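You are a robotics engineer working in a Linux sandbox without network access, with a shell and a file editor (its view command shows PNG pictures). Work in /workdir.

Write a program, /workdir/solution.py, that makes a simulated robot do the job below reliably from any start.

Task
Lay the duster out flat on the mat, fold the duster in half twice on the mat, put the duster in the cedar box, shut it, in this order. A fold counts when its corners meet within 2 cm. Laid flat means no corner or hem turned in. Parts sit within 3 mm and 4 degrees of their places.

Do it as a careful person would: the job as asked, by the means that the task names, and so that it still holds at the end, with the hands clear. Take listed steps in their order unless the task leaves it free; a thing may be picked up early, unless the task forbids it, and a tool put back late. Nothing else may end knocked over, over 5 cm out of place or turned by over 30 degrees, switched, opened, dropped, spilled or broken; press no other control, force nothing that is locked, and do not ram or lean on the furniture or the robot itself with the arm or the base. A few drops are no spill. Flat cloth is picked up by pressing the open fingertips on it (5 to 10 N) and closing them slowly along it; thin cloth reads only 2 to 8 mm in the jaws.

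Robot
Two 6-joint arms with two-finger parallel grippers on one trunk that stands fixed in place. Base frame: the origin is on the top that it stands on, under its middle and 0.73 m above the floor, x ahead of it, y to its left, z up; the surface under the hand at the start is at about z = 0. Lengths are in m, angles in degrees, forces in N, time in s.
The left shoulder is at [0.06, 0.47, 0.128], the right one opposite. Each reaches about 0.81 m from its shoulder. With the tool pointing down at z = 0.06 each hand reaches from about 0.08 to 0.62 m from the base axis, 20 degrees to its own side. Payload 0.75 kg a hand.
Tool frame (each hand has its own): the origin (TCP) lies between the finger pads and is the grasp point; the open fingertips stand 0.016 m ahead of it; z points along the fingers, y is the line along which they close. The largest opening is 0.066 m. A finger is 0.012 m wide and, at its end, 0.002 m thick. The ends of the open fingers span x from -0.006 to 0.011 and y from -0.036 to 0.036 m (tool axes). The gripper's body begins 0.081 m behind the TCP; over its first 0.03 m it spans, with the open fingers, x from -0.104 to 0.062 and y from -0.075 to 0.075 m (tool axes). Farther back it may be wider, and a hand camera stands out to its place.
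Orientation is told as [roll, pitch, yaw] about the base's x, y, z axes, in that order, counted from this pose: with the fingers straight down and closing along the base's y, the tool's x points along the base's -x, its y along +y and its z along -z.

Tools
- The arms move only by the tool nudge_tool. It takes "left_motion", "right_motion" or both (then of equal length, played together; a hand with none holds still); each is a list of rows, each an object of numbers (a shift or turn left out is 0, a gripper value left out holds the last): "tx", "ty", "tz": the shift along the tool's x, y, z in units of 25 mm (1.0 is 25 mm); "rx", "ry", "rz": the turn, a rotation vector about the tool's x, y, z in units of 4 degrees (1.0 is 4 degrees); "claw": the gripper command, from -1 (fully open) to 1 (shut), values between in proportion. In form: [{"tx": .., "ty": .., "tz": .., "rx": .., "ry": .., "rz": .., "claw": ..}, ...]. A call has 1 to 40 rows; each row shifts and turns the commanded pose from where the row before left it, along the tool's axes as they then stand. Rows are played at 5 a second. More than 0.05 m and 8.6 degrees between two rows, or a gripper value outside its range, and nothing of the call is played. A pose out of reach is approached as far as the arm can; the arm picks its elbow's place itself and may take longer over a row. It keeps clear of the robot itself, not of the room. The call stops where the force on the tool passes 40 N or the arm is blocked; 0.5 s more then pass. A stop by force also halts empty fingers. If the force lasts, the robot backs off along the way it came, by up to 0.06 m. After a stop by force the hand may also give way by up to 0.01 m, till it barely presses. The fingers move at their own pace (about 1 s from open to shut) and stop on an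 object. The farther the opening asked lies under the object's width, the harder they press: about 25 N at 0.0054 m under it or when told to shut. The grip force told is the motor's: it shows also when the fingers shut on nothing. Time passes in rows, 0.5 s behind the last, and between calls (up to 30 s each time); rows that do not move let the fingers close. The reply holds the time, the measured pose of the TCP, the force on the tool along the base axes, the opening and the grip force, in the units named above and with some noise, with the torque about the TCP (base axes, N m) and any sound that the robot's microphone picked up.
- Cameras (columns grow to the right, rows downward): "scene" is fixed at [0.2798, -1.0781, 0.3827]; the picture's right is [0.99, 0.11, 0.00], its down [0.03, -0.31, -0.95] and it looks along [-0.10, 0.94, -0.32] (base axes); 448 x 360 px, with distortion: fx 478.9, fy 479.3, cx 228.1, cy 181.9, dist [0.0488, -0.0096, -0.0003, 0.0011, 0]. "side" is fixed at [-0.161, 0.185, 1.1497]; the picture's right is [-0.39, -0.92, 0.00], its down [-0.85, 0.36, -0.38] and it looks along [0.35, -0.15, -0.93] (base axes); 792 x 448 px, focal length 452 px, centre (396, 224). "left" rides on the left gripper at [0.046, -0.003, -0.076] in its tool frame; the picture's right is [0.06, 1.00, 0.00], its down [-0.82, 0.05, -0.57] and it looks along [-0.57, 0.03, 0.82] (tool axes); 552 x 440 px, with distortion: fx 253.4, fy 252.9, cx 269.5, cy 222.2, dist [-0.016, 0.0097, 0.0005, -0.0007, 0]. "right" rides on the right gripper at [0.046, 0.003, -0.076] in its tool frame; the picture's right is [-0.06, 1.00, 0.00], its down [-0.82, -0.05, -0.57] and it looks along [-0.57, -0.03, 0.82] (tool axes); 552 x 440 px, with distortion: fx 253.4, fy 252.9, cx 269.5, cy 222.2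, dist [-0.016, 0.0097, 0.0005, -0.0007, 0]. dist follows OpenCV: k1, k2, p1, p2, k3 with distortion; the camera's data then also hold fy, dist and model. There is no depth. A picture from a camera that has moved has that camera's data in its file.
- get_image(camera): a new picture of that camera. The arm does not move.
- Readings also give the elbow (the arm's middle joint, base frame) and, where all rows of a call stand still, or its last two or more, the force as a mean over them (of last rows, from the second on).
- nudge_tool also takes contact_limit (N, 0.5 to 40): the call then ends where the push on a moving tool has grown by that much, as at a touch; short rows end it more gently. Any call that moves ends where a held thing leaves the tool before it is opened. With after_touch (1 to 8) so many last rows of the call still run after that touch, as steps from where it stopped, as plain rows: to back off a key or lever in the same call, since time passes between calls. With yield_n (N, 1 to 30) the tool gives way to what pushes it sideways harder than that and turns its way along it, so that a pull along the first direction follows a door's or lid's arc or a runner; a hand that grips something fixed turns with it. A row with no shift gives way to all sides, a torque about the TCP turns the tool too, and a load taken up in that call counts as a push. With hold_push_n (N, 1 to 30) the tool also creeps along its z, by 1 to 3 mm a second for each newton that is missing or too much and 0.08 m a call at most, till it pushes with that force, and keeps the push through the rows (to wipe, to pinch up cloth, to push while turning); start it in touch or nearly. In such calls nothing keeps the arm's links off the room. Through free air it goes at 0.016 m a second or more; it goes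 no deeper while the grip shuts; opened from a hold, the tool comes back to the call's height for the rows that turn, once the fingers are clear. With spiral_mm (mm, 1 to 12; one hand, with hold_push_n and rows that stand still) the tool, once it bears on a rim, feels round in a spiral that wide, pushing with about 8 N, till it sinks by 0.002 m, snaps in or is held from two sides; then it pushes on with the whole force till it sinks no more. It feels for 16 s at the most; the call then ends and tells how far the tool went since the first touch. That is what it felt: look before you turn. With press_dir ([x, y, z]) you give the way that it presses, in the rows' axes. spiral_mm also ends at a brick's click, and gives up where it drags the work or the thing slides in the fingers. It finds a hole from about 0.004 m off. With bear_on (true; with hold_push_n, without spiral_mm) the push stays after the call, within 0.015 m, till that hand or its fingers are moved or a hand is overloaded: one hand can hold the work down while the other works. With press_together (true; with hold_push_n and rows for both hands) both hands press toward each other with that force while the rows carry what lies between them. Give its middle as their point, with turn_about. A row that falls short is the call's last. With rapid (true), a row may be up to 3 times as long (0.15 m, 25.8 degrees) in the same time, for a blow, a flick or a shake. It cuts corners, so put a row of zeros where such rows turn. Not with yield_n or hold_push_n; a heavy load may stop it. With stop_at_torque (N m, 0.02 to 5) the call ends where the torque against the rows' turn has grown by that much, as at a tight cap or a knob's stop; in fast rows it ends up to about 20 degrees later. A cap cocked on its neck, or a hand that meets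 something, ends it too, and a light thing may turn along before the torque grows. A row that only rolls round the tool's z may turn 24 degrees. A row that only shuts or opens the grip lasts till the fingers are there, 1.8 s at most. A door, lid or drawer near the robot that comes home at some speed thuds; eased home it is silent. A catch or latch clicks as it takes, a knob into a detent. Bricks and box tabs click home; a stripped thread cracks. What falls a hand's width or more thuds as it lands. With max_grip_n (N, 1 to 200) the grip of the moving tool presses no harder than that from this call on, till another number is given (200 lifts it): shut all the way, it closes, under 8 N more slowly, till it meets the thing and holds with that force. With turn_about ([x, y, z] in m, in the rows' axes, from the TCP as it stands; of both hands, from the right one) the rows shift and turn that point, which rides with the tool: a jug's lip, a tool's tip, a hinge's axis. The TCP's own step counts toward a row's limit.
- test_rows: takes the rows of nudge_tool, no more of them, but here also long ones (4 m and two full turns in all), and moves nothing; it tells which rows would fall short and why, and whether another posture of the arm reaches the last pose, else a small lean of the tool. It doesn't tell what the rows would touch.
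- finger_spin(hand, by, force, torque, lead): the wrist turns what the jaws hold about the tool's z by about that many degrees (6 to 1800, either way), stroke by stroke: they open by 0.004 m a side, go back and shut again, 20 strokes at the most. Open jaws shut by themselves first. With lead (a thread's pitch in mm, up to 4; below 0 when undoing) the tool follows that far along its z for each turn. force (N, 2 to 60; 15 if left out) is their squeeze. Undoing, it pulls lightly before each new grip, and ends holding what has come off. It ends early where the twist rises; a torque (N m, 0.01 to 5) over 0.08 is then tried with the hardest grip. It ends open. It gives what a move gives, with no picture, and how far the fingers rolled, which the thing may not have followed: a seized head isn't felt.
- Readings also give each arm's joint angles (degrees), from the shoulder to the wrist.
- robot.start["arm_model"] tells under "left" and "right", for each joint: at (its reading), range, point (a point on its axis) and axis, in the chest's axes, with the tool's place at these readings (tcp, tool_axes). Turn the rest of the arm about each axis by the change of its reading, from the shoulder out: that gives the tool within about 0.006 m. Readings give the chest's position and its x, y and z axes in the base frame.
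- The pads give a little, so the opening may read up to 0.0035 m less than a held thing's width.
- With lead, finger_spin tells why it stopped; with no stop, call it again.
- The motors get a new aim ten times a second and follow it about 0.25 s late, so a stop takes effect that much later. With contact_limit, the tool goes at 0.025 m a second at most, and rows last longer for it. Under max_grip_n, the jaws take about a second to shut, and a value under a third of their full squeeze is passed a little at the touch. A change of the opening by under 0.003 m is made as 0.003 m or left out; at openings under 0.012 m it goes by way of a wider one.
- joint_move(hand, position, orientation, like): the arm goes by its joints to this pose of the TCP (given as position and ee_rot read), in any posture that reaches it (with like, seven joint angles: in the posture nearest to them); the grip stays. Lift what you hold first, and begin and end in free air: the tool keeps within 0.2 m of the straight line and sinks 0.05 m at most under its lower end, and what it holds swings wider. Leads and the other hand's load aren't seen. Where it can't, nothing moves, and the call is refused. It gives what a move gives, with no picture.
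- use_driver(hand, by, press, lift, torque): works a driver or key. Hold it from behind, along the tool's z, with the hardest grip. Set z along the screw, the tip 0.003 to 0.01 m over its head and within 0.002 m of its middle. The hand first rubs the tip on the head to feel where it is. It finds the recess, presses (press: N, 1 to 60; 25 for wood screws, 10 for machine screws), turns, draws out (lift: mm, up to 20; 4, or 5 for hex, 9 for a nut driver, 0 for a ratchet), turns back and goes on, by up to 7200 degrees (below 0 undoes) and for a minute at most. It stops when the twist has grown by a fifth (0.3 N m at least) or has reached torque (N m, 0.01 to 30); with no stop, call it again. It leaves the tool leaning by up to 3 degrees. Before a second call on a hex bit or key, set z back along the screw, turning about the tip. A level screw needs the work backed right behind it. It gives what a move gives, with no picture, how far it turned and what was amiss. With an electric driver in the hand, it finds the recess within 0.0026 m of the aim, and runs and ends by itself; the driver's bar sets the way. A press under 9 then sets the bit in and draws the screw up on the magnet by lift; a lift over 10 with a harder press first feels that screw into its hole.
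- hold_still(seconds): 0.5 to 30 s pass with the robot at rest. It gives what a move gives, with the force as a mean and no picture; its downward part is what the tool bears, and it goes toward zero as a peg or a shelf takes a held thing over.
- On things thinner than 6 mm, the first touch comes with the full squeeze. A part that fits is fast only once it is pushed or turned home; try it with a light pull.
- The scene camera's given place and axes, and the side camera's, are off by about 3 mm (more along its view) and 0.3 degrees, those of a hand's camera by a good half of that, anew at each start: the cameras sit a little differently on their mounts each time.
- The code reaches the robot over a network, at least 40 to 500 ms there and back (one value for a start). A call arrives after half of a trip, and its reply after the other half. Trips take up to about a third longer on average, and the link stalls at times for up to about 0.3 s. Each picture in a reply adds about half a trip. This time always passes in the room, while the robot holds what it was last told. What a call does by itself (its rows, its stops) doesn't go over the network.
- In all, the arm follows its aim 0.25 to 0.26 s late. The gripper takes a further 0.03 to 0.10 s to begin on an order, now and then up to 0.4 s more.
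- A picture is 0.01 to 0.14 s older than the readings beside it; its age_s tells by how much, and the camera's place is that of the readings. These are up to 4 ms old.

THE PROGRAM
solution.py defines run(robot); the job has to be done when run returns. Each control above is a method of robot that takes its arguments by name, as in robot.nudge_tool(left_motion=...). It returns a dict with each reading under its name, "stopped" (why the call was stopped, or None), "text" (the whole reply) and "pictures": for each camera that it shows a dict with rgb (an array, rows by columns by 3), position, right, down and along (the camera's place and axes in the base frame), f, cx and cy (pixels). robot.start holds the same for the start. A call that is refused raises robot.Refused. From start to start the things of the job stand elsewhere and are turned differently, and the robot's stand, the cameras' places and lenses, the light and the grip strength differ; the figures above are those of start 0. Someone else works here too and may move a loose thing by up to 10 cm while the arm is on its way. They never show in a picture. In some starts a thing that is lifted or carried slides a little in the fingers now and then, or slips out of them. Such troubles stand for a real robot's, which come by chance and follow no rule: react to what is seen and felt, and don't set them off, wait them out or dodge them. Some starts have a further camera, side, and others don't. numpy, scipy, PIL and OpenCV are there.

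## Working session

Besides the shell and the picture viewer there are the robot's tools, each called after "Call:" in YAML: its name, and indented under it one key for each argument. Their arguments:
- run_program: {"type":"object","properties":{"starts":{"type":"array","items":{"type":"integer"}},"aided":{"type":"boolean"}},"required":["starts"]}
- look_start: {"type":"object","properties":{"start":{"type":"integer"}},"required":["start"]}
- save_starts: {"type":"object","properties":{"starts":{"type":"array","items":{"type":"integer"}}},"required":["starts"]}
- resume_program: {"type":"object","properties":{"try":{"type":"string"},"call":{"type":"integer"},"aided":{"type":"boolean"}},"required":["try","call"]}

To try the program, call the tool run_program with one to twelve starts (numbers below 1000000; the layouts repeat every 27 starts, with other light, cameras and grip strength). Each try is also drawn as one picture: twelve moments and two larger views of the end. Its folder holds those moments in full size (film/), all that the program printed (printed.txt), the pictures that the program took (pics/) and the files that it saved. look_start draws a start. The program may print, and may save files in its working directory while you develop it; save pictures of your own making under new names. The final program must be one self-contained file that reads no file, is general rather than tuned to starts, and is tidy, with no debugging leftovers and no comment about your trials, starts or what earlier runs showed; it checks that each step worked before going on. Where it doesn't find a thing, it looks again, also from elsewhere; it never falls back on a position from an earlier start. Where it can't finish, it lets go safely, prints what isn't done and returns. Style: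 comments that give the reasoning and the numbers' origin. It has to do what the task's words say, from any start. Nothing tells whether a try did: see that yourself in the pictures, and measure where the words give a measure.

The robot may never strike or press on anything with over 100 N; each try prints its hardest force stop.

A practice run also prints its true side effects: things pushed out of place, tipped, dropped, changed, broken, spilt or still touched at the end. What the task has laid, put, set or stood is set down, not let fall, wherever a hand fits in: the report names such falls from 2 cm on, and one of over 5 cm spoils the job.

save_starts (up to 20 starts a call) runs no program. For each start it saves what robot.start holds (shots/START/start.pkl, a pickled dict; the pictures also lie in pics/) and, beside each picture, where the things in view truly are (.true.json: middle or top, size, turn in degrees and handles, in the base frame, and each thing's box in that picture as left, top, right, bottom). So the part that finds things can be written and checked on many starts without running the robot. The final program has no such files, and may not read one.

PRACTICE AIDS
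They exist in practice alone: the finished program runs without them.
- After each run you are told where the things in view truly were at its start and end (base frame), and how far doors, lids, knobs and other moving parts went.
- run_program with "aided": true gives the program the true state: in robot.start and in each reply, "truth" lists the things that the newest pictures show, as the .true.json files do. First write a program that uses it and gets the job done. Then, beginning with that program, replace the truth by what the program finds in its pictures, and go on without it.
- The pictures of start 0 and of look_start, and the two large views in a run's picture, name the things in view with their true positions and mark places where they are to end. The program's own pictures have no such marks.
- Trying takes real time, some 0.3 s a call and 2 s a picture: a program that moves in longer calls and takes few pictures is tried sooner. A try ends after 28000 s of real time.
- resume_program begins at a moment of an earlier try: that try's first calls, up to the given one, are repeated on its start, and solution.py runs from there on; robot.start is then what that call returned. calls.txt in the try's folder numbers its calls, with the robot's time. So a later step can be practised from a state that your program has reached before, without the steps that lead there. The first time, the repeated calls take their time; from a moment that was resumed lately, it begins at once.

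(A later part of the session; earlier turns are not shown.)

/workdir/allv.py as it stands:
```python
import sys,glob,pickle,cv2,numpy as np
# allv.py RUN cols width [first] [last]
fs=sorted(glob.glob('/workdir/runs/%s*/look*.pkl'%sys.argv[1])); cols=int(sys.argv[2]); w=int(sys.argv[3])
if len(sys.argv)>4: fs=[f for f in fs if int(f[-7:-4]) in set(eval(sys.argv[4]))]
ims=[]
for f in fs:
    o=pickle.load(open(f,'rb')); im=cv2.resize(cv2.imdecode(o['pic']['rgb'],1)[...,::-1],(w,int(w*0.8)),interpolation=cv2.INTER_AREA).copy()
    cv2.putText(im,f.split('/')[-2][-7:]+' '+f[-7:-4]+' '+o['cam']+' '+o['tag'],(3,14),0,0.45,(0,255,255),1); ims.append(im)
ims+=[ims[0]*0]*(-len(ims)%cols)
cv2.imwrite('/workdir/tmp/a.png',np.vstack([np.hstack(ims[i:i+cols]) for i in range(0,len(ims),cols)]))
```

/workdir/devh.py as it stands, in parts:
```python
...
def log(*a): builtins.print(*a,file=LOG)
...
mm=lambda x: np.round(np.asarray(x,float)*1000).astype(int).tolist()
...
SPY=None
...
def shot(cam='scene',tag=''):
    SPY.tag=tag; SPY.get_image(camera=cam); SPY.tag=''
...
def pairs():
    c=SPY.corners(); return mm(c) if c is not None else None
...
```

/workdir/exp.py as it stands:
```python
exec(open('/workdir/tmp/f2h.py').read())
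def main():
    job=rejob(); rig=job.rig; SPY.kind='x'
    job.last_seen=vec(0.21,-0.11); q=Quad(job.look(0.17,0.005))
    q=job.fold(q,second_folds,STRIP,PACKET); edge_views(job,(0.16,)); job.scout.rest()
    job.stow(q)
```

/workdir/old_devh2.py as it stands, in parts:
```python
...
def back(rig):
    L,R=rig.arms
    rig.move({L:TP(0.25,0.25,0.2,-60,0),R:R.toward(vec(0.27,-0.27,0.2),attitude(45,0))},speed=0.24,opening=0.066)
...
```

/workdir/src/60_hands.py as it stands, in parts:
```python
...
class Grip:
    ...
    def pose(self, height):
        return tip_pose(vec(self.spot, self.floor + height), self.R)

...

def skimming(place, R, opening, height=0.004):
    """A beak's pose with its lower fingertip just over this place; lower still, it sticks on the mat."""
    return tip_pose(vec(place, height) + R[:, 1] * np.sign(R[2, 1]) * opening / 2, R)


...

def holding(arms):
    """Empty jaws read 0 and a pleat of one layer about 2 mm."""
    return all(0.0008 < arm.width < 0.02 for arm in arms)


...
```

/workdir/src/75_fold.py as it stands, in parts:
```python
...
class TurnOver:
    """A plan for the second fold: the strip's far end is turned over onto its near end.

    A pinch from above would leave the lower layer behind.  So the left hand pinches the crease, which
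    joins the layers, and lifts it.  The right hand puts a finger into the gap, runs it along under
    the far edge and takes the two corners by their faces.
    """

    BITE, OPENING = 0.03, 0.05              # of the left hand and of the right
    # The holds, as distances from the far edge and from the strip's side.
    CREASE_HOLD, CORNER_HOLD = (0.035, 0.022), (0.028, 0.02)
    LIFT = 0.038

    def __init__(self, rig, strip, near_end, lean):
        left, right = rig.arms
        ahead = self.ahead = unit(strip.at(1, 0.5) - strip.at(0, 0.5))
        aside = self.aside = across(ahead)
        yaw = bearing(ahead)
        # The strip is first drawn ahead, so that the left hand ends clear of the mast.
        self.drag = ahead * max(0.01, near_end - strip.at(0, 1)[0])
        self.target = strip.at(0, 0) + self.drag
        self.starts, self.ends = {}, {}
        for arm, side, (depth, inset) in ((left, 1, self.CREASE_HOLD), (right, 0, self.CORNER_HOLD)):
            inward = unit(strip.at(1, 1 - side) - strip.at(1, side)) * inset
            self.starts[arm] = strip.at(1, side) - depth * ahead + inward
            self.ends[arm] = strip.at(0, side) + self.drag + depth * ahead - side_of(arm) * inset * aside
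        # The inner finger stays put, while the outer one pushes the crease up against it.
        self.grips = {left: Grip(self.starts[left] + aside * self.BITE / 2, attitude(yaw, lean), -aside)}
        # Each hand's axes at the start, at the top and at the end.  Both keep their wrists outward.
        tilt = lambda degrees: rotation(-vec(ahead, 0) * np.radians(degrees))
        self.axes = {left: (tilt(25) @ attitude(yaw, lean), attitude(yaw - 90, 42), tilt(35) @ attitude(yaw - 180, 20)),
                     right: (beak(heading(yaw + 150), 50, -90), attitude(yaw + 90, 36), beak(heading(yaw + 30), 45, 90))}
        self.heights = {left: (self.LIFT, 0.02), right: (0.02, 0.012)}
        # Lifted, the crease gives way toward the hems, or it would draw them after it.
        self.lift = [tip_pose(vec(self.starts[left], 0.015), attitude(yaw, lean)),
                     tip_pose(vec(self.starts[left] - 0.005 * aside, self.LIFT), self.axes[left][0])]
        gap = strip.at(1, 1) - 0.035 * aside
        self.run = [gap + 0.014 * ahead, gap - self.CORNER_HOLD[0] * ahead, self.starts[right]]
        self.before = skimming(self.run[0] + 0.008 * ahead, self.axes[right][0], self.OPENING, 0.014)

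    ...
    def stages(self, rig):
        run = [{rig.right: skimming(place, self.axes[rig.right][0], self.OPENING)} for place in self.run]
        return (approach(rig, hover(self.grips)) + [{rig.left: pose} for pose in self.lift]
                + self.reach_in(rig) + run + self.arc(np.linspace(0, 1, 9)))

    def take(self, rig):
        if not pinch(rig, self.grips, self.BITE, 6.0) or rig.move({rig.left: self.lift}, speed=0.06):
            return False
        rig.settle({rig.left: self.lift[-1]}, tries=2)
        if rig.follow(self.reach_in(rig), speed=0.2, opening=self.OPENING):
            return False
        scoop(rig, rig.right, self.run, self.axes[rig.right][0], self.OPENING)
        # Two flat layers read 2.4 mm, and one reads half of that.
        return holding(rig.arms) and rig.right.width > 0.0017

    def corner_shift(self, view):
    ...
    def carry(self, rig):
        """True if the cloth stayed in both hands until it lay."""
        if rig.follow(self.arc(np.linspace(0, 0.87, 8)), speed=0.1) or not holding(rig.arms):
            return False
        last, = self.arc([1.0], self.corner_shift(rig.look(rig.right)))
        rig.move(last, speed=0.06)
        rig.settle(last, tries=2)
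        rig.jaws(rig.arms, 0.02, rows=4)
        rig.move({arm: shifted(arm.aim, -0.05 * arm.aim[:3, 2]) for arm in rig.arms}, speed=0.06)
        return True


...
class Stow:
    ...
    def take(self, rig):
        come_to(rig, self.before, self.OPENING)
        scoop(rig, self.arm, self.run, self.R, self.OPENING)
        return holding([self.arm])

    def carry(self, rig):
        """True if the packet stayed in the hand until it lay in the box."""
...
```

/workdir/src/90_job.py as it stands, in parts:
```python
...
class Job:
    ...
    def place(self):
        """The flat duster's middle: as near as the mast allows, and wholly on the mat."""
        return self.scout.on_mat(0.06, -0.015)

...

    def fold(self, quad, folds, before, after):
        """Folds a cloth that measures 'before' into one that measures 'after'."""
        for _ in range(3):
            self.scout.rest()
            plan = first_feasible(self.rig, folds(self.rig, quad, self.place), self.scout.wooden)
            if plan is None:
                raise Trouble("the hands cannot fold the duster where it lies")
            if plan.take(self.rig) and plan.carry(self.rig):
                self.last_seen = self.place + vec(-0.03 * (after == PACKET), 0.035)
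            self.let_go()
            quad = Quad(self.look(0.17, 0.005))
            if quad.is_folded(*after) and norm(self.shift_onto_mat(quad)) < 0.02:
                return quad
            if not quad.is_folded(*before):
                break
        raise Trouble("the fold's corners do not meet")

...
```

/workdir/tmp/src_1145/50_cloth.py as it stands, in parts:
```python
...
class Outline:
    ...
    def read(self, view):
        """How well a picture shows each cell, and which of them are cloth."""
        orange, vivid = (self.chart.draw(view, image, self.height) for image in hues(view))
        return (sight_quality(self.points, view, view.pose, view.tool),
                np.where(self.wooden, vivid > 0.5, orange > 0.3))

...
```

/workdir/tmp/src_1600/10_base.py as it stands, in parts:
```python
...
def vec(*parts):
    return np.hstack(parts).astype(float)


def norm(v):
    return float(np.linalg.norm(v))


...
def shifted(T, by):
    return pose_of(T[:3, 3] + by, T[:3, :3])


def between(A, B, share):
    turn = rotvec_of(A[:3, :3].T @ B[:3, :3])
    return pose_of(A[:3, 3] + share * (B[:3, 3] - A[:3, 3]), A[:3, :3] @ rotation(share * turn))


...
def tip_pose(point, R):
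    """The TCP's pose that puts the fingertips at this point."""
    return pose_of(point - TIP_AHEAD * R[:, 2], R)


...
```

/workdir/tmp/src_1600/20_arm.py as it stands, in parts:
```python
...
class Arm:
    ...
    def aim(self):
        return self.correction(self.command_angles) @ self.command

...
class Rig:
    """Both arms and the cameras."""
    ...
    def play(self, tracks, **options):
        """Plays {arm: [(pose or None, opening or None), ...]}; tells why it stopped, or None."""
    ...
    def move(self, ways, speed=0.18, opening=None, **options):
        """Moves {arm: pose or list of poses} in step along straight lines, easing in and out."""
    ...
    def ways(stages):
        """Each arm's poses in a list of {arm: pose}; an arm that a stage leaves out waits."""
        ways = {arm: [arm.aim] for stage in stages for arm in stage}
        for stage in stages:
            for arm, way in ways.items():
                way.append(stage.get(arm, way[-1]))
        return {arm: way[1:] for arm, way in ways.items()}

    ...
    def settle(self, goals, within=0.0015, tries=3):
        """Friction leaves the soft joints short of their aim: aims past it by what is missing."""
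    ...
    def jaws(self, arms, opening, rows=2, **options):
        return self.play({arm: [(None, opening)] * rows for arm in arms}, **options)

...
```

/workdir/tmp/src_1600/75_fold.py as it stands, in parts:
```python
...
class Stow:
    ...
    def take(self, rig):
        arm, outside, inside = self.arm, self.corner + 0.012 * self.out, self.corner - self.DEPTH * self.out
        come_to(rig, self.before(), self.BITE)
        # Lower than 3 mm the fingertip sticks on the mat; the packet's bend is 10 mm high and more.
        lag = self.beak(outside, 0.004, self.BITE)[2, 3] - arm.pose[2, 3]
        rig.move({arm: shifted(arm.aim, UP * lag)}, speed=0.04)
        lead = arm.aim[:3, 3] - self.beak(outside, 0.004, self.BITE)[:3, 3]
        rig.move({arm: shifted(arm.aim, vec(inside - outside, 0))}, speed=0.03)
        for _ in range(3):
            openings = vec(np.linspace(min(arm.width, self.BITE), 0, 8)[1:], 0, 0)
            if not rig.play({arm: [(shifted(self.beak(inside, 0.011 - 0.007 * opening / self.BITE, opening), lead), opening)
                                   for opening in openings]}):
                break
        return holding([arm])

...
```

```bash
cd /workdir && cat src/50_cloth.py src/58_scout.py src/30_view.py
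```

```text
# ---------------------------------------------------------------- seeing the duster

SIDE = 0.27     # the duster's edge
# Its outline along x and y: flat, folded once and folded twice.
SQUARE, STRIP, PACKET = (SIDE, SIDE), (SIDE, SIDE / 2), (SIDE / 2, SIDE / 2)


def behind_fingers(points, camera, tool):
    """Which of these points the open fingers hide from their own hand's camera."""
    eye = (inverse(tool) @ camera)[:3, 3]
    rays = (points - camera[:3, 3]) @ tool[:3, :3]
    share = (np.sign(rays[..., 1]) * FULL_OPENING / 2 - eye[1]) / (rays[..., 1] + 1e-9)
    x, back = eye[0] + share * rays[..., 0], TIP_AHEAD - eye[2] - share * rays[..., 2]
    # A finger's inner face is a triangle that widens toward the palm; 4 mm are added all round.
    return (back > -0.004) & (x < 0.013 + 0.32 * back) & ((x > -0.005 - 0.2 * back) | (back > 0.06))


def sight_quality(points, view, camera, tool):
    """How steeply a hand's camera looks down on these points; 0 where it does not see them."""
    pixels = view.project(points, camera)
    inside = np.all((pixels > 3) & (pixels < np.array(view.rgb.shape[1::-1]) - 4), axis=-1)
    steep = (camera[2, 3] - points[..., 2]) / np.linalg.norm(points - camera[:3, 3], axis=-1)
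    return np.where(inside & (steep > 0.6) & ~behind_fingers(points, camera, tool), steep, 0)


def hues(view):
    """Two images: how orange each pixel is, and whether it is too vivid to be cedar.

    With the mat taken as grey, the log of red over green is 0.6 on the duster and 0.35 to 0.6 on
    the wood.  Green over blue tells them apart, but for the box's walls, and those are dim.
    """
    red, green, blue = np.moveaxis((view.rgb + 3) / view.arm.grey, 2, 0)
    return np.log(red / green), (np.log(green / blue) > 0.58) & (red - blue > 0.8)


class Outline:
    """The duster as seen from above, put together from several pictures."""

    CELL = 0.002

    def __init__(self, middle, height, wooden):
        self.chart, self.height = Chart(middle, 1.0, self.CELL), height
        self.points = np.dstack([self.chart.places, np.full(self.chart.places.shape[:2], height)])
        self.wooden = wooden(self.chart.places)
        self.quality = np.zeros(self.wooden.shape)
        self.orange = np.zeros(self.wooden.shape, bool)
        self.mask = None

    def add(self, view):
        """Takes over the cells that this picture shows more steeply than those before it."""
        quality = sight_quality(self.points, view, view.pose, view.tool)
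        orange, vivid = (self.chart.draw(view, image, self.height) for image in hues(view))
        orange = np.where(self.wooden, vivid > 0.5, orange > 0.3)
        self.orange = np.where(quality > self.quality, orange, self.orange)
        self.quality = np.maximum(quality, self.quality)
        cloth = grow(shrink(self.orange, 1), 1)
        # Parts that a finger cuts apart in the picture still belong together.
        labels, count = ndimage.label(cloth | (grow(cloth, 20) & (self.quality == 0)))
        sizes = np.bincount(labels[cloth], minlength=count + 1)
        big_enough = sizes.max() * self.CELL ** 2 > 0.03 * SIDE ** 2
        self.mask = ndimage.binary_fill_holes(cloth & (labels == sizes.argmax())) if big_enough else None

    def unseen(self):
        """Points that may be cloth and have not been in a picture."""
        blank = (self.quality == 0) & ~self.mask
        return self.points[blank & grow(blank & grow(self.mask, 2), 20)]

    def close(self):
        """Traces the rim in steps of 2 mm, anticlockwise."""
        contours = cv2.findContours(self.mask.astype(np.uint8), cv2.RETR_EXTERNAL, cv2.CHAIN_APPROX_NONE)[0]
        rim = self.chart.places[tuple(max(contours, key=len)[:, 0, ::-1].T)]
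        rim = ndimage.gaussian_filter1d(rim, 0.8, axis=0, mode="wrap")
        if cv2.contourArea(rim.astype(np.float32), oriented=True) < 0:
            rim = rim[::-1]
        rim = np.vstack([rim, rim[:1]])
        way = np.r_[0, np.cumsum(np.linalg.norm(np.diff(rim, axis=0), axis=1))]
        steps = np.arange(0, way[-1], self.CELL)
        self.rim = np.stack([np.interp(steps, way, rim[:, axis]) for axis in (0, 1)], 1)
        self.middle = self.chart.places[self.mask].mean(0)
        self.openness = self.mask.sum() * self.CELL ** 2 / SIDE ** 2
        self.depth = ndimage.distance_transform_edt(self.mask) * self.CELL
        return self

    def inside(self, places):
        """How far these places lie inside the rim."""
        return self.chart.at(self.depth, np.asarray(places, float))

    def angles(self, length):
        """The inner angle at each point of the rim, between chords of this length."""
        ahead, behind = (np.roll(self.rim, by * round(length / self.CELL), 0) - self.rim for by in (-1, 1))
        return np.degrees(np.angle((behind @ [1, 1j]) / (ahead @ [1, 1j]))) % 360

    def corners(self):
        """The indices of the rim's outward corners."""
        angles = (self.angles(0.012) + self.angles(0.026)) / 2
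        sharpest = angles == ndimage.minimum_filter1d(angles, 17, mode="wrap")
        return np.flatnonzero(sharpest & (angles < 150))

    def stretch_of_rim(self, first, last):
        return self.rim[(first + np.arange((last - first) % len(self.rim) + 1)) % len(self.rim)]

    def hems(self):
        """Straight runs of the rim that may be whole hems, as (doubt, first index, last index)."""
        corners, found = self.corners(), []
        # A clean corner is square both close up and farther in; a pleated one is a narrow tail.
        skew = (np.abs(self.angles(0.026) - 90) + np.abs(self.angles(0.06) - 90)) / 2
        for first in corners:
            for last in corners:
                run = self.stretch_of_rim(first, last)
                length = norm(run[-1] - run[0])
                if not 0.6 * SIDE < length < 1.08 * SIDE or len(run) * self.CELL > 1.15 * length:
                    continue
                bow = np.abs((run - run[0]) @ across(unit(run[-1] - run[0]))).max()
                # A run that goes round a further corner may pass from one layer's hem to another's.
                passed = np.count_nonzero((corners - first - 1) % len(self.rim) < len(run) - 2)
                doubt = abs(length - SIDE) / 0.025 + bow / 0.015 + skew[[first, last]].sum() / 45 + 2.5 * passed
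                found.append((float(doubt), first, last))
        return sorted(found)


class Quad:
    """Four straight sides fitted to an outline; its corners run anticlockwise from the near right."""

    def __init__(self, outline):
        self.outline, rim = outline, outline.rim
        corners = cv2.boxPoints(cv2.minAreaRect((rim * 1000).astype(np.float32))).astype(float) / 1000
        corners = np.array(sorted(corners, key=lambda corner: bearing(corner - corners.mean(0))))
        for reach in (0.02, 0.012, 0.006, 0.004):
            normals, offsets = [], []
            for start, end in zip(corners, np.roll(corners, -1, 0)):
                inward = across(unit(end - start))
                share, off = (rim - start) @ (end - start) / norm(end - start) ** 2, (rim - start) @ inward
                near = (np.abs(share - 0.5) < 0.42) & (np.abs(off) < reach)
                slope, offset = np.polyfit(share[near], off[near], 1) if near.sum() > 15 else (0, 0)
                normals.append(across(unit(end - start + slope * inward)))
                offsets.append(normals[-1] @ (start + offset * inward))
            corners = np.array([np.linalg.lstsq([normals[i - 1], normals[i]], [offsets[i - 1], offsets[i]],
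                                                rcond=None)[0] for i in range(4)])
        self.corners, self.middle = corners, corners.mean(0)
        self.sides = np.linalg.norm(np.roll(corners, -1, 0) - corners, axis=1)
        self.diagonals = np.linalg.norm(corners[2:] - corners[:2], axis=1)
        # How far the cloth falls short of each corner, and how far its rim strays from the sides.
        self.blunt = np.linalg.norm(rim[:, None] - corners, axis=2).min(0)
        self.stray = np.abs((rim @ np.array(normals).T - offsets).min(1)).max()

    def at(self, ahead, left):
        """The point at these shares (0 to 1) of the way from the near side and from the right one."""
        return vec((1 - ahead) * (1 - left), ahead * (1 - left), ahead * left, (1 - ahead) * left) @ self.corners

    def is_flat(self):
        """A corner or hem that is turned in costs 13 mm or more: the cloth bends no tighter."""
        return (self.sides.min() > SIDE - 0.01 and self.diagonals.min() > np.sqrt(2) * SIDE - 0.016
                and self.blunt.max() < 0.009 and self.stray < 0.009)

    def is_folded(self, length, width):
        """Whether all layers lie on one oblong; corners 2 cm apart would add 1 cm or more to it."""
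        excess = self.sides - [length, width, length, width]
        return excess.max() < 0.012 and excess.min() > -0.02 and self.blunt.max() < 0.018 and self.stray < 0.014
# ---------------------------------------------------------------- looking about

# Fingertip poses (x, y, z, yaw, lean).  The first list scans the bench in front of the robot; the
# others count from the mat's middle and differ in every joint, so that each offset shows.
SCAN = [(0.24, -0.22, 0.24, 20, -25), (0.32, -0.08, 0.2, 45, -10), (0.38, -0.32, 0.24, 20, -20),
        (0.2, -0.3, 0.24, 80, 0)]
SIGHTS = {"right": [(0.04, -0.03, 0.2, 110, -10), (0.11, 0.01, 0.08, 60, 10), (0.04, -0.07, 0.1, -20, 0),
                    (0.04, -0.17, 0.16, 50, 20), (0.1, -0.05, 0.15, 0, -15), (0.06, 0.0, 0.14, 80, 0)],
          "left": [(0.14, 0.33, 0.24, -90, -10), (0.02, 0.31, 0.2, -80, 15), (0.06, 0.15, 0.12, -140, 0),
                   (0.04, 0.13, 0.08, -70, 15), (0.06, 0.15, 0.13, 0, -10), (0.1, 0.13, 0.15, -45, 0),
                   (0.08, 0.18, 0.16, -100, 10)]}
ENOUGH_SIGHTS = 5


def side_of(arm):
    return np.sign(arm.shoulder[1])


def resting_pose(arm):
    """High up, clear of the mat and of the other arm."""
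    return tip_pose(vec(0.27, 0.27 * side_of(arm), 0.2), attitude(-50 * side_of(arm)))


class Scout:
    """Moves the hands' cameras about to find the mat, the box, its lid and the duster."""

    def __init__(self, rig):
        self.rig = rig
        self.calibration = Calibration(rig)
        self.views = [arm.view for arm in rig.arms]

    def on_mat(self, x, y):
        return (self.calibration.mat @ vec(x, y, 0, 1))[:2]

    def from_mat(self, places):
        return (places - self.calibration.mat[:2, 3]) @ self.calibration.mat[:2, :2]

    def wooden(self, places):
        """The side of the bench beyond the mat's left edge, where the box has its place."""
        return self.from_mat(places)[..., 1] > MAT_SIZE / 2 + 0.008

    def look_from(self, arm, pose):
        """A picture from this pose, with the other hand out of the way; None if it cannot get there."""
        rig, other = self.rig, self.rig.other(arm)
        if not arm.reaches(pose):
            return None
        goals = {arm: pose}
        if side_of(other) * other.tip[1] < 0.22:
            goals[other] = resting_pose(other)
            if not rig.allows(rig.route(goals)):
                rig.travel({other: goals.pop(other)})
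        if not rig.allows(rig.route(goals)):
            return None
        rig.travel(goals)
        self.views.append(rig.look(arm))
        return arm.view

    def rest(self):
        """Draws the hands back, first the one that is in the other's way."""
        for arm in sorted(self.rig.arms, key=lambda arm: -side_of(arm) * arm.tip[1]):
            if norm(arm.tip - tip_of(resting_pose(arm))) > 0.03:
                self.rig.travel({arm: resting_pose(arm)})

    def calibrate(self):
        def sight(arm, place, z, yaw, lean):
            view = self.look_from(arm, tip_pose(vec(place, z), attitude(yaw, lean)))
            return view is not None and self.calibration.add(view)

        if not any(sight(self.rig.right, vec(x, y), *rest) for x, y, *rest in SCAN):
            raise Trouble("the mat is not in sight")
        for arm in (self.rig.right, self.rig.left):
            for x, y, *rest in SIGHTS[arm.name]:
                if self.calibration.count(arm) < ENOUGH_SIGHTS:
                    sight(arm, self.calibration.mat[:2, 3] + (x, y), *rest)
            if self.calibration.count(arm) < 3:
                raise Trouble(f"the {arm.name} hand's camera does not make out the mat")
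        self.balance_colours()

    def balance_colours(self):
        """The mat is grey, and so tells each camera's colour cast."""
        points = np.pad(Chart(self.on_mat(0, 0), 0.36, 0.01).places, ((0, 0), (0, 0), (0, 1)))
        for view in self.views:
            view.pose = view.arm.camera_pose(view.angles, view.told)
        for arm in self.rig.arms:
            colours = [sample(view.rgb, view.project(points))[sight_quality(points, view, view.pose, view.tool) > 0]
                       for view in self.views if view.arm is arm]
            arm.grey = np.median(np.vstack(colours), axis=0) + 3

    def likely_places(self, vivid):
        """Where the pictures so far show most of the duster's colour, or of the wood's; then the rest."""
        chart = Chart((0.25, 0), 1.5, 0.01)
        points = np.dstack([chart.places, np.full(chart.places.shape[:2], 0.02)])
        left = (np.abs(chart.places[..., 0] - 0.24) < 0.24) & (np.abs(chart.places[..., 1]) < 0.6)
        for _ in range(8):
            seen = hits = 0
            for view in self.views:
                orange, bright = hues(view)
                shown = sight_quality(points, view, view.pose, view.tool) > 0
                seen = seen + shown
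                hits = hits + shown * (chart.draw(view, (orange > 0.28) & (bright == vivid), 0.02) > 0.5)
            promise = blur(hits / np.maximum(seen, 1) + 0.05 * (seen == 0), 5)
            place = chart.places[np.unravel_index(np.argmax(np.where(left, promise, -1)), left.shape)]
            left &= np.linalg.norm(chart.places - place, axis=2) > 0.1
            yield place

    def look_down(self, arm, place, height):
        """A picture from straight over a place, with the fingers leaning out of the way."""
        for turn in (90, 60, 30):
            pose = tip_pose(UP * height, attitude(-turn * side_of(arm), -25))
            camera = pose @ inverse(arm.view.tool) @ arm.view.pose
            view = self.look_from(arm, shifted(pose, vec(place - camera[:2, 3], 0)))
            if view is not None:
                return view
        return None

    def find(self, name, seen_in, guesses):
        """What seen_in makes of a picture from straight over the thing."""
        for place in itertools.chain(guesses, self.likely_places(vivid=False)):
            for _ in range(3):
                view = self.look_down(self.rig.left, place, 0.17)
                found = view and seen_in(view)
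                if not found:
                    break
                if norm(found[0] - place) < 0.025:
                    return found
                place = found[0]
        raise Trouble(f"the {name} is not in sight")

    def view_of(self, wanted):
        """A picture that shows as much of these points as one can, as steeply as it can."""
        wanted = wanted[::max(1, len(wanted) // 300)]
        middle = wanted.mean(0)[:2]
        arm = self.rig.left if self.from_mat(middle)[1] > 0.17 else self.rig.right
        mount, now, options = inverse(arm.view.tool) @ arm.view.pose, arm.pose, []
        shifts = (-0.12, -0.06, 0, 0.06, 0.12)
        for yaw, lean, x, y, z in itertools.product((0, 45, 90), (-28, -10, 10), shifts, shifts, (0.17, 0.23, 0.3)):
            pose = tip_pose(vec(middle + (x, y), z), attitude(-yaw * side_of(arm), lean))
            quality = sight_quality(wanted, arm.view, pose @ mount, pose)
            effort = 0.1 * norm(pose[:3, 3] - now[:3, 3]) + 0.03 * norm(rotvec_of(pose[:3, :3].T @ now[:3, :3]))
            options.append(((quality > 0).mean() + 0.5 * quality.mean() - effort, pose))
        options = (pose for _, pose in sorted(options, key=lambda option: -option[0]) if arm.reaches(pose))
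        for pose in itertools.islice(options, 12):
            view = self.look_from(arm, pose)
            if view is not None:
                return view
        return None

    def inspect(self, quad):
        """The quad once more, with each corner seen from straight above: a curled one hides at a slant."""
        outline = quad.outline
        for corner in quad.corners:
            near = np.linalg.norm(outline.chart.places - corner, axis=2) < 0.02
            view = self.view_of(outline.points[near]) if outline.quality[near].mean() < 0.96 else None
            if view is not None:
                outline.add(view)
        if outline.mask is None:
            raise Trouble("the duster has gone from its place")
        return Quad(outline.close())

    def duster(self, guess=None, radius=0.19, height=0.003):
        """The duster's whole outline, traced at this height."""
        for place in itertools.chain([] if guess is None else [guess], self.likely_places(vivid=True)):
            outline = Outline(place, height, self.wooden)
            wanted = outline.points[np.linalg.norm(outline.chart.places - place, axis=2) < radius]
            for _ in range(5):
                view = self.view_of(wanted)
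                if view is not None:
                    outline.add(view)
                if view is None or outline.mask is None:
                    break
                wanted = outline.unseen()
                if len(wanted) == 0:
                    break
            if outline.mask is not None:
                return outline.close()
        raise Trouble("the duster is not in sight")
# ---------------------------------------------------------------- pictures

def sample(image, pixels):
    """The image's values at an array of (column, row) places; NaN outside of it."""
    flat = pixels.reshape(-1, 2).astype(np.float32)
    count = len(flat)
    flat = np.vstack([flat, np.zeros((-count % 1000, 2), np.float32)]).reshape(-1, 1000, 2)
    values = cv2.remap(image, flat, None, cv2.INTER_LINEAR, borderValue=(np.nan,) * 3)
    return values.reshape(-1, *image.shape[2:])[:count].reshape(pixels.shape[:-1] + image.shape[2:])


def disc(radius):
    return cv2.getStructuringElement(cv2.MORPH_ELLIPSE, (2 * radius + 1,) * 2)


def grow(mask, radius):
    return cv2.dilate(mask.astype(np.uint8), disc(radius)) > 0


def shrink(mask, radius):
    return ~grow(~mask, radius)


def blur(image, sigma):
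    return cv2.GaussianBlur(image.astype(np.float32), (0, 0), sigma)


class View:
    """A picture with its camera's true pose."""

    def __init__(self, picture, arm=None):
        self.rgb = blur(picture["rgb"], 0.7)
        self.focal = vec(picture["f"], picture.get("fy", picture["f"]))
        self.middle = vec(picture["cx"], picture["cy"])
        self.distortion = vec(picture.get("dist", np.zeros(5)))
        left, _, right = np.linalg.svd(np.array([picture[k] for k in ("right", "down", "along")]).T)
        self.told = self.pose = pose_of(picture["position"], left @ right)
        self.arm = arm
        if arm is not None:
            self.angles, self.tool = arm.angles, arm.pose
            self.pose = arm.camera_pose(self.angles, self.told)

    def project(self, points, pose=None):
        pose = self.pose if pose is None else pose
        q = (points - pose[:3, 3]) @ pose[:3, :3]
        x, y = (q[..., i] / np.maximum(q[..., 2], 1e-3) for i in (0, 1))
        r2 = np.minimum(x * x + y * y, 3.0)     # the lens model holds within the picture only
        k1, k2, p1, p2, k3 = self.distortion
        k = 1 + r2 * (k1 + r2 * (k2 + r2 * k3))
        bent = np.stack([x * k + 2 * p1 * x * y + p2 * (r2 + 2 * x * x),
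                         y * k + 2 * p2 * x * y + p1 * (r2 + 2 * y * y)], -1)
        pixels = np.clip(bent * self.focal + self.middle, -1e4, 1e4)
        return np.where(q[..., 2:] > 1e-3, pixels, -1e4)

    def rays(self, pixels):
        """Directions in the camera's own axes."""
        K = np.array([[self.focal[0], 0, self.middle[0]], [0, self.focal[1], self.middle[1]], [0, 0, 1]])
        flat = cv2.undistortPoints(np.asarray(pixels, float).reshape(-1, 1, 2), K, self.distortion)
        return np.c_[flat.reshape(-1, 2), np.ones(len(flat))]

    def on_level(self, pixels, height=0.0):
        return hit_level(self.pose, self.rays(pixels), height)


def hit_level(pose, rays, height=0.0):
    """Where a camera's rays meet the level at this height."""
    rays = rays @ pose[:3, :3].T
    return pose[:3, 3] + rays * ((height - pose[2, 3]) / np.minimum(rays[:, 2:], -1e-3))


class Chart:
    """A square map of the bench seen from above: rows run along x and columns along y."""

    def __init__(self, middle, size, cell):
        self.cell = cell
        self.origin = np.asarray(middle[:2], float) - size / 2
        steps = np.arange(round(size / cell) + 1) * cell
        self.places = self.origin + np.stack(np.meshgrid(steps, steps, indexing="ij"), -1)

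    def draw(self, view, image, height=0.0, pose=None):
        points = np.dstack([self.places, np.full(self.places.shape[:2], height)])
        return sample(image.astype(np.float32), view.project(points, pose))

    def at(self, layer, places):
        return sample(layer.astype(np.float32), ((places - self.origin) / self.cell)[..., ::-1])
```

```bash
cd /workdir && python3 - <<'E'
import re
p='src/60_hands.py'; s=open(p).read()
a=s.index('def skimming('); b=s.index('def holding(')
s=s[:a]+'''def skimming(place, R, opening, height):
    """A beak's pose with its lower fingertip at this height over a place."""
    return tip_pose(vec(place, height) + R[:, 1] * np.sign(R[2, 1]) * opening / 2, R)


def scoop(rig, arm, places, R, opening, height):
    """Runs a hovering beak's lower finger along these places, under the cloth, and shuts it at the last."""
    poses = [skimming(place, R, opening, height) for place in places]
    rig.move({arm: shifted(arm.aim, poses[0][:3, 3] - arm.pose[:3, 3])}, speed=0.04)
    # The aim stays ahead of the hand by what friction holds it back.  It sinks no further, though:
    # a fingertip that bears on the mat digs in and jumps.
    lead = arm.aim[:3, 3] - poses[0][:3, 3]
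    if rig.move({arm: [shifted(pose, lead) for pose in poses[1:]]}, speed=0.035):
        return False
    miss = (poses[-1][:3, 3] - arm.pose[:3, 3])[:2]
    if 0.004 < norm(miss) < 0.02:
        lead = lead + vec(0.8 * miss, 0)
        rig.move({arm: shifted(poses[-1], lead)}, speed=0.035)
    for _ in range(3):
        openings = vec(np.linspace(min(arm.width, opening), 0, 8)[1:], 0, 0)
        heights = np.interp(openings, (0, opening), (0.012, height))
        if not rig.play({arm: [(shifted(skimming(places[-1], R, now, z), lead), now)
                               for now, z in zip(openings, heights)]}):
            break
    return holding([arm])


def draw_out(rig, arms):
    """Opens the jaws a little and draws the fingers out of the cloth along their own length."""
    rig.play({arm: [(None, max(arm.width, 0.02))] * 4 for arm in arms})
    rig.move({arm: shifted(arm.aim, -0.05 * arm.aim[:3, 2]) for arm in arms}, speed=0.06)


'''+s[b:]
open(p,'w').write(s)
p='src/75_fold.py'; s=open(p).read()
s=s.replace('''    LIFT = 0.038
''','''    LIFT, SKIM = 0.038, 0.008               # the heights of the lifted crease and of the finger under it
''')
s=s.replace("self.OPENING, 0.014)","self.OPENING, 0.016)")
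s=s.replace("skimming(place, self.axes[rig.right][0], self.OPENING)}","skimming(place, self.axes[rig.right][0], self.OPENING, self.SKIM)}")
s=s.replace('''        scoop(rig, rig.right, self.run, self.axes[rig.right][0], self.OPENING)
        # Two flat layers read 2.4 mm, and one reads half of that.
        return holding(rig.arms) and rig.right.width > 0.0017
''','''        rig.settle({rig.right: self.before}, within=0.002, tries=1)
        shut = scoop(rig, rig.right, self.run, self.axes[rig.right][0], self.OPENING, self.SKIM)
        # Two flat layers read 2.4 mm, and one reads half of that.
        if shut and holding(rig.arms) and rig.right.width > 0.0017:
            return True
        draw_out(rig, [rig.right])
        return False
''')
s=s.replace('''        rig.jaws(rig.arms, 0.02, rows=4)
        rig.move({arm: shifted(arm.aim, -0.05 * arm.aim[:3, 2]) for arm in rig.arms}, speed=0.06)
''','''        draw_out(rig, rig.arms)
''')
s=s.replace('''        scoop(rig, self.arm, self.run, self.R, self.OPENING)
        return holding([self.arm])
''','''        # Lower than 3 mm the fingertip sticks on the mat; the packet's bend is 10 mm high and more.
        if scoop(rig, self.arm, self.run, self.R, self.OPENING, 0.004):
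            return True
        draw_out(rig, [self.arm])
        return False
''')
open(p,'w').write(s)
p='src/90_job.py'; s=open(p).read()
s=s.replace('''    def fold(self, quad''','''    def attempt(self, plan):
        """True if the hands got hold of the cloth and kept it to the end."""
        try:
            return plan.take(self.rig) and plan.carry(self.rig)
        except Trouble:
            return False

    def fold(self, quad''')
s=s.replace("if plan.take(self.rig) and plan.carry(self.rig):","if self.attempt(plan):")
open(p,'w').write(s)
E
python3 build.py 99 devh.py exp.py
```

```text
(no output)
```

Call:
resume_program:
  try: "060_start32"
  call: 145
  aided: true

```text
start 32: the program ran to its end; ended at 380 s after 60 calls; force stops 0; side effects: none; picture: runs/072_start32/film.png
truly, at the start (base frame, m): duster middle [0.269, -0.467, 0.017], its own corners [[0.33, -0.558, 0.006], [0.255, -0.539, 0.025], [0.195, -0.348, 0.003], [0.332, -0.5, 0.007]], 30% lying open; mat top [0.158, -0.131, 0.0], turned 90.0 degrees; duster box top [0.288, 0.204, 0.017], turned -180.0 degrees; cedar lid middle [0.063, 0.204, 0.027], turned -90.0 degrees; cedar box middle [0.288, 0.204, 0.035], turned -90.0 degrees; cedar box job board middle [0.183, 0.204, 0.006], turned -90.0 degrees
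truly, at the end (base frame, m): duster middle [0.3, 0.206, 0.021], its own corners [[0.234, 0.136, 0.022], [0.243, 0.134, 0.018], [0.244, 0.138, 0.025], [0.229, 0.153, 0.021]], 27% lying open; mat top [0.158, -0.131, 0.0], turned 90.0 degrees; duster box top [0.288, 0.204, 0.017], turned -180.0 degrees; cedar lid middle [0.063, 0.204, 0.027], turned -90.0 degrees; cedar box middle [0.288, 0.204, 0.035], turned -90.0 degrees; cedar box job board middle [0.183, 0.204, 0.006], turned -90.0 degrees
```

```bash
cd /workdir; cat runs/072_start32/log.txt | cut -c1-260 | sed -n '/#23 /,$p'; python3 allv.py 072_start32 4 400 "range(5,17)"
```

```text
 #23 t301.3 r 2 [0.373, -0.0838, 0.0469] [52.5, -4.2, 58.8] F [6.8, 4.1, 0.9] w 0.0498 0.1   
 #24 t302.7 r 3 [0.3692, -0.0862, 0.0393] [52.7, -3.6, 58.6] F [11.8, 7.5, -2.8] w 0.0498 0.4   
 #25 t307.8 r 20 [0.3235, -0.1613, 0.0399] [52.9, -4.4, 58.3] F [9.7, 6.2, -5.4] w 0.0498 0.1   
 #26 t310.4 r 9 [0.3361, -0.1706, 0.0325] [52.4, -5.3, 58.3] F [-9.68, -4.07, 2.52] w 0.0018 32.9   
 #27 look 5 right scooped
ACT scoop True [0.0021, 0.0018] tips [[316, -78, 40], [320, -167, 17]] plan [[318, -73], [321, -168]] [[75, -172, 4], [81, -171, 1], [340, -190, 39], [278, -186, 11]] t310 #27
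 #28 t316.6 l 24 [0.1617, -0.0488, 0.0643] [33.0, -28.2, -170.6] F [-4.8, 10.2, -0.1] w 0.0021 32.7   
 #28 t316.6 r 24 [0.1359, -0.161, 0.0568] [-35.7, -9.6, 113.7] F [1.1, -1.7, 3.0] w 0.0018 33.0   
 #29 look 6 right 
ACT shift [6, 7] target [100, -175] tip [139, -151, 45] [[105, -168, 4], [111, -167, 1], [124, -167, 76], [207, -129, 3]]
 #30 t318.9 l 5 [0.159, -0.0443, 0.0362] [36.1, -17.1, 167.2] F [-4.7, 8.7, 1.3] w 0.0021 32.3   
 #30 t318.9 r 5 [0.1337, -0.1562, 0.0248] [-44.4, 2.9, 117.4] F [2.0, -5.7, 3.5] w 0.0018 33.1   
 #31 t320.2 l 2 [0.1579, -0.0475, 0.0343] [36.1, -16.9, 166.9] F [-3.5, 9.8, 1.8] w 0.0021 33.1   
 #31 t320.2 r 2 [0.1296, -0.1565, 0.0243] [-44.4, 3.0, 117.9] F [1.4, 0.8, 3.1] w 0.0018 33.1   
 #32 t321.4 l 2 [0.1577, -0.0487, 0.0337] [36.1, -17.0, 166.9] F [-4.9, 10.4, 2.3] w 0.0021 33.2   
 #32 t321.4 r 2 [0.1296, -0.1596, 0.0224] [-44.0, 3.5, 117.7] F [-1.5, 3.3, 3.2] w 0.0018 33.5   
 #33 t324.3 l 4 [0.1575, -0.0487, 0.0338] [36.1, -17.0, 166.8] F [-1.31, 1.46, -0.64] w 0.0201 0.1   
 #33 t324.3 r 4 [0.1294, -0.1609, 0.0213] [-43.8, 3.8, 118.0] F [-1.33, 2.49, 2.12] w 0.0198 0.0   
 #34 t326.3 l 6 [0.1744, -0.0259, 0.0626] [35.8, -17.4, 166.8] F [5.3, -12.2, -4.9] w 0.0201 0.1   
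 #34 t326.3 r 6 [0.0993, -0.1794, 0.051] [-43.6, 4.7, 118.1] F [1.2, 4.4, -6.9] w 0.0198 0.1   
ACT turned True t326 #34
 #35 t327.7 r 3 [0.0979, -0.1758, 0.029] [-43.8, 3.7, 118.0] F [-0.7, 0.8, 3.8] w 0.0198 0.1   
 #36 t330.4 l 4 [0.1741, -0.0254, 0.0629] [35.7, -17.5, 166.7] F [-2.31, 3.28, -0.64] w 0.0399 0.2   
 #36 t330.4 r 4 [0.0982, -0.1762, 0.0281] [-43.9, 3.7, 117.8] F [0.18, 0.22, 4.13] w 0.0396 0.1   
 #37 t332.2 l 5 [0.1735, -0.0231, 0.1127] [35.2, -17.9, 167.1] F [0.6, -2.2, -6.6] w 0.0399 0.2   
 #37 t332.2 r 5 [0.0961, -0.1808, 0.1158] [-42.9, 5.1, 118.8] F [0.4, 1.6, -6.4] w 0.0396 0.0   
 #40 t338.3 l 21 [0.2709, 0.2717, 0.2188] [0.3, -1.0, -47.8] F [6.8, -6.7, 2.5] w 0.066 0.1   
 #40 t338.3 r 21 [0.185, -0.2257, 0.315] [1.3, -11.0, 94.9] F [0.3, 1.9, -4.1] w 0.0657 0.1   
 #41 look 7 right 
QUAD 2 F2 t338 #41 open 0.27 mid [170, -100] sides [136, 145, 136, 137] diag [202, 189] blunt [4, 5, 7, 4] tip [117, 128, 119, 116] stray 6 true sides [6, 2, 106, 112] diag [6, 106] open 0.27 top 0.033 z[6, 3, 3, 1] GAPS [8, 6, 106, 112, 6, 106] [[101, -169, 6
 #42 t342.2 r 11 [0.1659, -0.1921, 0.0511] [-3.3, -42.2, 94.3] F [1.2, 0.2, 2.6] w 0.0657 0.1   
 #43 look 8 right edge
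 #44 t345.9 r 12 [0.2671, -0.2635, 0.2159] [3.2, -0.8, 54.9] F [-6.2, -4.9, -4.6] w 0.0657 0.1   
STEP stow t346 #44
 #46 t348.8 l 8 [0.2914, 0.1981, 0.1888] [2.0, 24.4, -86.4] F [-5.6, 9.2, -4.4] w 0.066 0.0   
 #47 look 9 left 
FOUND box [289.  201.9] [-0.4146] (array([289.3, 202.3,  35. ]), -90.0, 0) t349 #47
PLAN Stow tried 1 tests 1 cpu 0.1 0
 #49 t354.2 l 14 [0.2421, -0.0204, 0.0467] [-44.4, 0.7, -41.4] F [0.4, -1.1, 3.2] w 0.0399 0.1   
 #49 t354.2 r 14 [0.2678, -0.2634, 0.2169] [3.2, -0.7, 54.6] F [-4.2, -4.3, -4.6] w 0.0396 0.1   
 #50 t355.4 l 2 [0.2425, -0.0226, 0.0378] [-44.9, 1.1, -40.6] F [1.5, -0.9, 3.8] w 0.0399 0.0   
 #51 t356.9 l 3 [0.2412, -0.0226, 0.0301] [-44.9, 1.1, -40.6] F [1.4, -0.7, 3.5] w 0.0399 0.1   
 #52 t358.9 l 6 [0.2236, -0.0396, 0.0271] [-44.5, 1.0, -40.8] F [-5.4, 10.6, 3.9] w 0.0399 0.0   
 #53 t360.3 l 3 [0.2151, -0.0462, 0.0277] [-44.5, 1.1, -41.4] F [-6.4, 10.9, 2.5] w 0.0399 0.1   
 #54 t362.9 l 9 [0.2243, -0.0403, 0.023] [-44.8, 0.4, -41.3] F [0.45, -2.31, 3.56] w 0.0042 5.6   
ACT beak True 0.0042 [-5, -6, 11] t363 #54
 #55 t371.2 l 37 [0.3494, 0.2691, 0.0597] [-33.1, 1.0, -43.4] F [-9.3, 2.7, 2.4] w 0.0039 5.4   
 #56 t372.8 l 4 [0.3473, 0.2639, 0.0603] [-33.0, 1.2, -43.3] F [11.2, -3.2, -2.8] w 0.0195 0.1   
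 #57 t375.4 l 9 [0.3827, 0.302, 0.1403] [-33.5, 1.7, -43.5] F [1.4, -0.7, -6.3] w 0.0195 0.1   
 #59 t378.9 l 11 [0.2899, 0.1983, 0.1831] [1.5, 25.3, -86.8] F [-0.1, 0.2, -5.4] w 0.066 0.0   
 #60 look 10 left 
FOUND box [288.9 201.9] [-0.4253] (array([289.3, 202.3,  35. ]), -90.0, 0) t379 #60
QUAD 3 box t379 #60 open 0.26 mid [302, 206] sides [141, 138, 129, 134] diag [193, 189] blunt [7, 1, 3, 6] tip [137, 99, 115, 119] stray 5 true sides [9, 4, 21, 18] diag [10, 24] open 0.27 top 0.038 z[22, 25, 21, 21] GAPS [10, 8, 22, 18, 11, 24] [[235, 135, 22
END t379 #60
```

View /workdir/tmp/a.png

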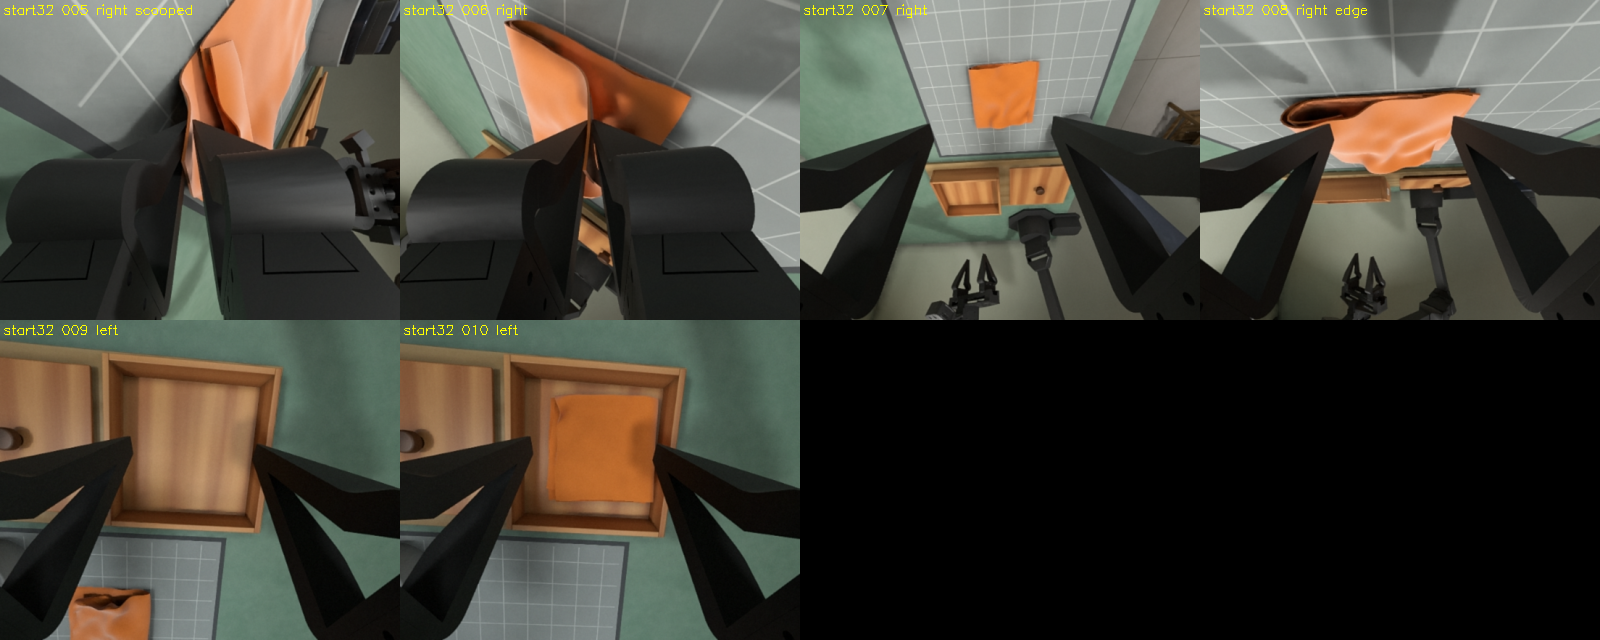

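```bash
cd /workdir && sed -i 's/    BITE, OPENING = 0.03, 0.05              #/    BITE, OPENING = 0.03, 0.06              #/; s/LIFT, SKIM = 0.038, 0.008 /LIFT, SKIM = 0.028, 0.007 /' src/75_fold.py && cat >> devh.py <<'E'
_mv=Rig.move
def _move(rig,ways,speed=0.18,*a,**k):
    if SPY.kind=='F2' and speed==0.035 and isinstance(ways.get(rig.right),list) and len(ways[rig.right])==2 and LEGS:
        p,q=ways[rig.right]; shot('right','pre'); log('LEG pre',mm(rig.left.tip),pairs())
        for w,t in ((p,'in'),(between(p,q,0.5),'half'),(q,'end')):
            r=_mv(rig,{rig.right:w},speed); shot('right',t); log('LEG',t,pairs())
            if r: return r
        return None
    return _mv(rig,ways,speed,*a,**k)
Rig.move=_move; LEGS=True
E
python3 build.py 99 devh.py exp.py
```

```text
(no output)
```

Call:
resume_program:
  try: "060_start32"
  call: 145
  aided: true

```text
start 32: the program ran to its end; ended at 387 s after 68 calls; force stops 0; side effects: none; picture: runs/073_start32/film.png
truly, at the start (base frame, m): duster middle [0.269, -0.467, 0.017], its own corners [[0.33, -0.558, 0.006], [0.255, -0.539, 0.025], [0.195, -0.348, 0.003], [0.332, -0.5, 0.007]], 30% lying open; mat top [0.158, -0.131, 0.0], turned 90.0 degrees; duster box top [0.288, 0.204, 0.017], turned -180.0 degrees; cedar lid middle [0.063, 0.204, 0.027], turned -90.0 degrees; cedar box middle [0.288, 0.204, 0.035], turned -90.0 degrees; cedar box job board middle [0.183, 0.204, 0.006], turned -90.0 degrees
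truly, at the end (base frame, m): duster middle [0.3, 0.207, 0.021], its own corners [[0.235, 0.142, 0.021], [0.244, 0.138, 0.018], [0.254, 0.13, 0.03], [0.237, 0.136, 0.022]], 27% lying open; mat top [0.158, -0.131, 0.0], turned 90.0 degrees; duster box top [0.288, 0.204, 0.017], turned -180.0 degrees; cedar lid middle [0.063, 0.204, 0.027], turned -90.0 degrees; cedar box middle [0.288, 0.204, 0.035], turned -90.0 degrees; cedar box job board middle [0.183, 0.204, 0.006], turned -90.0 degrees
```

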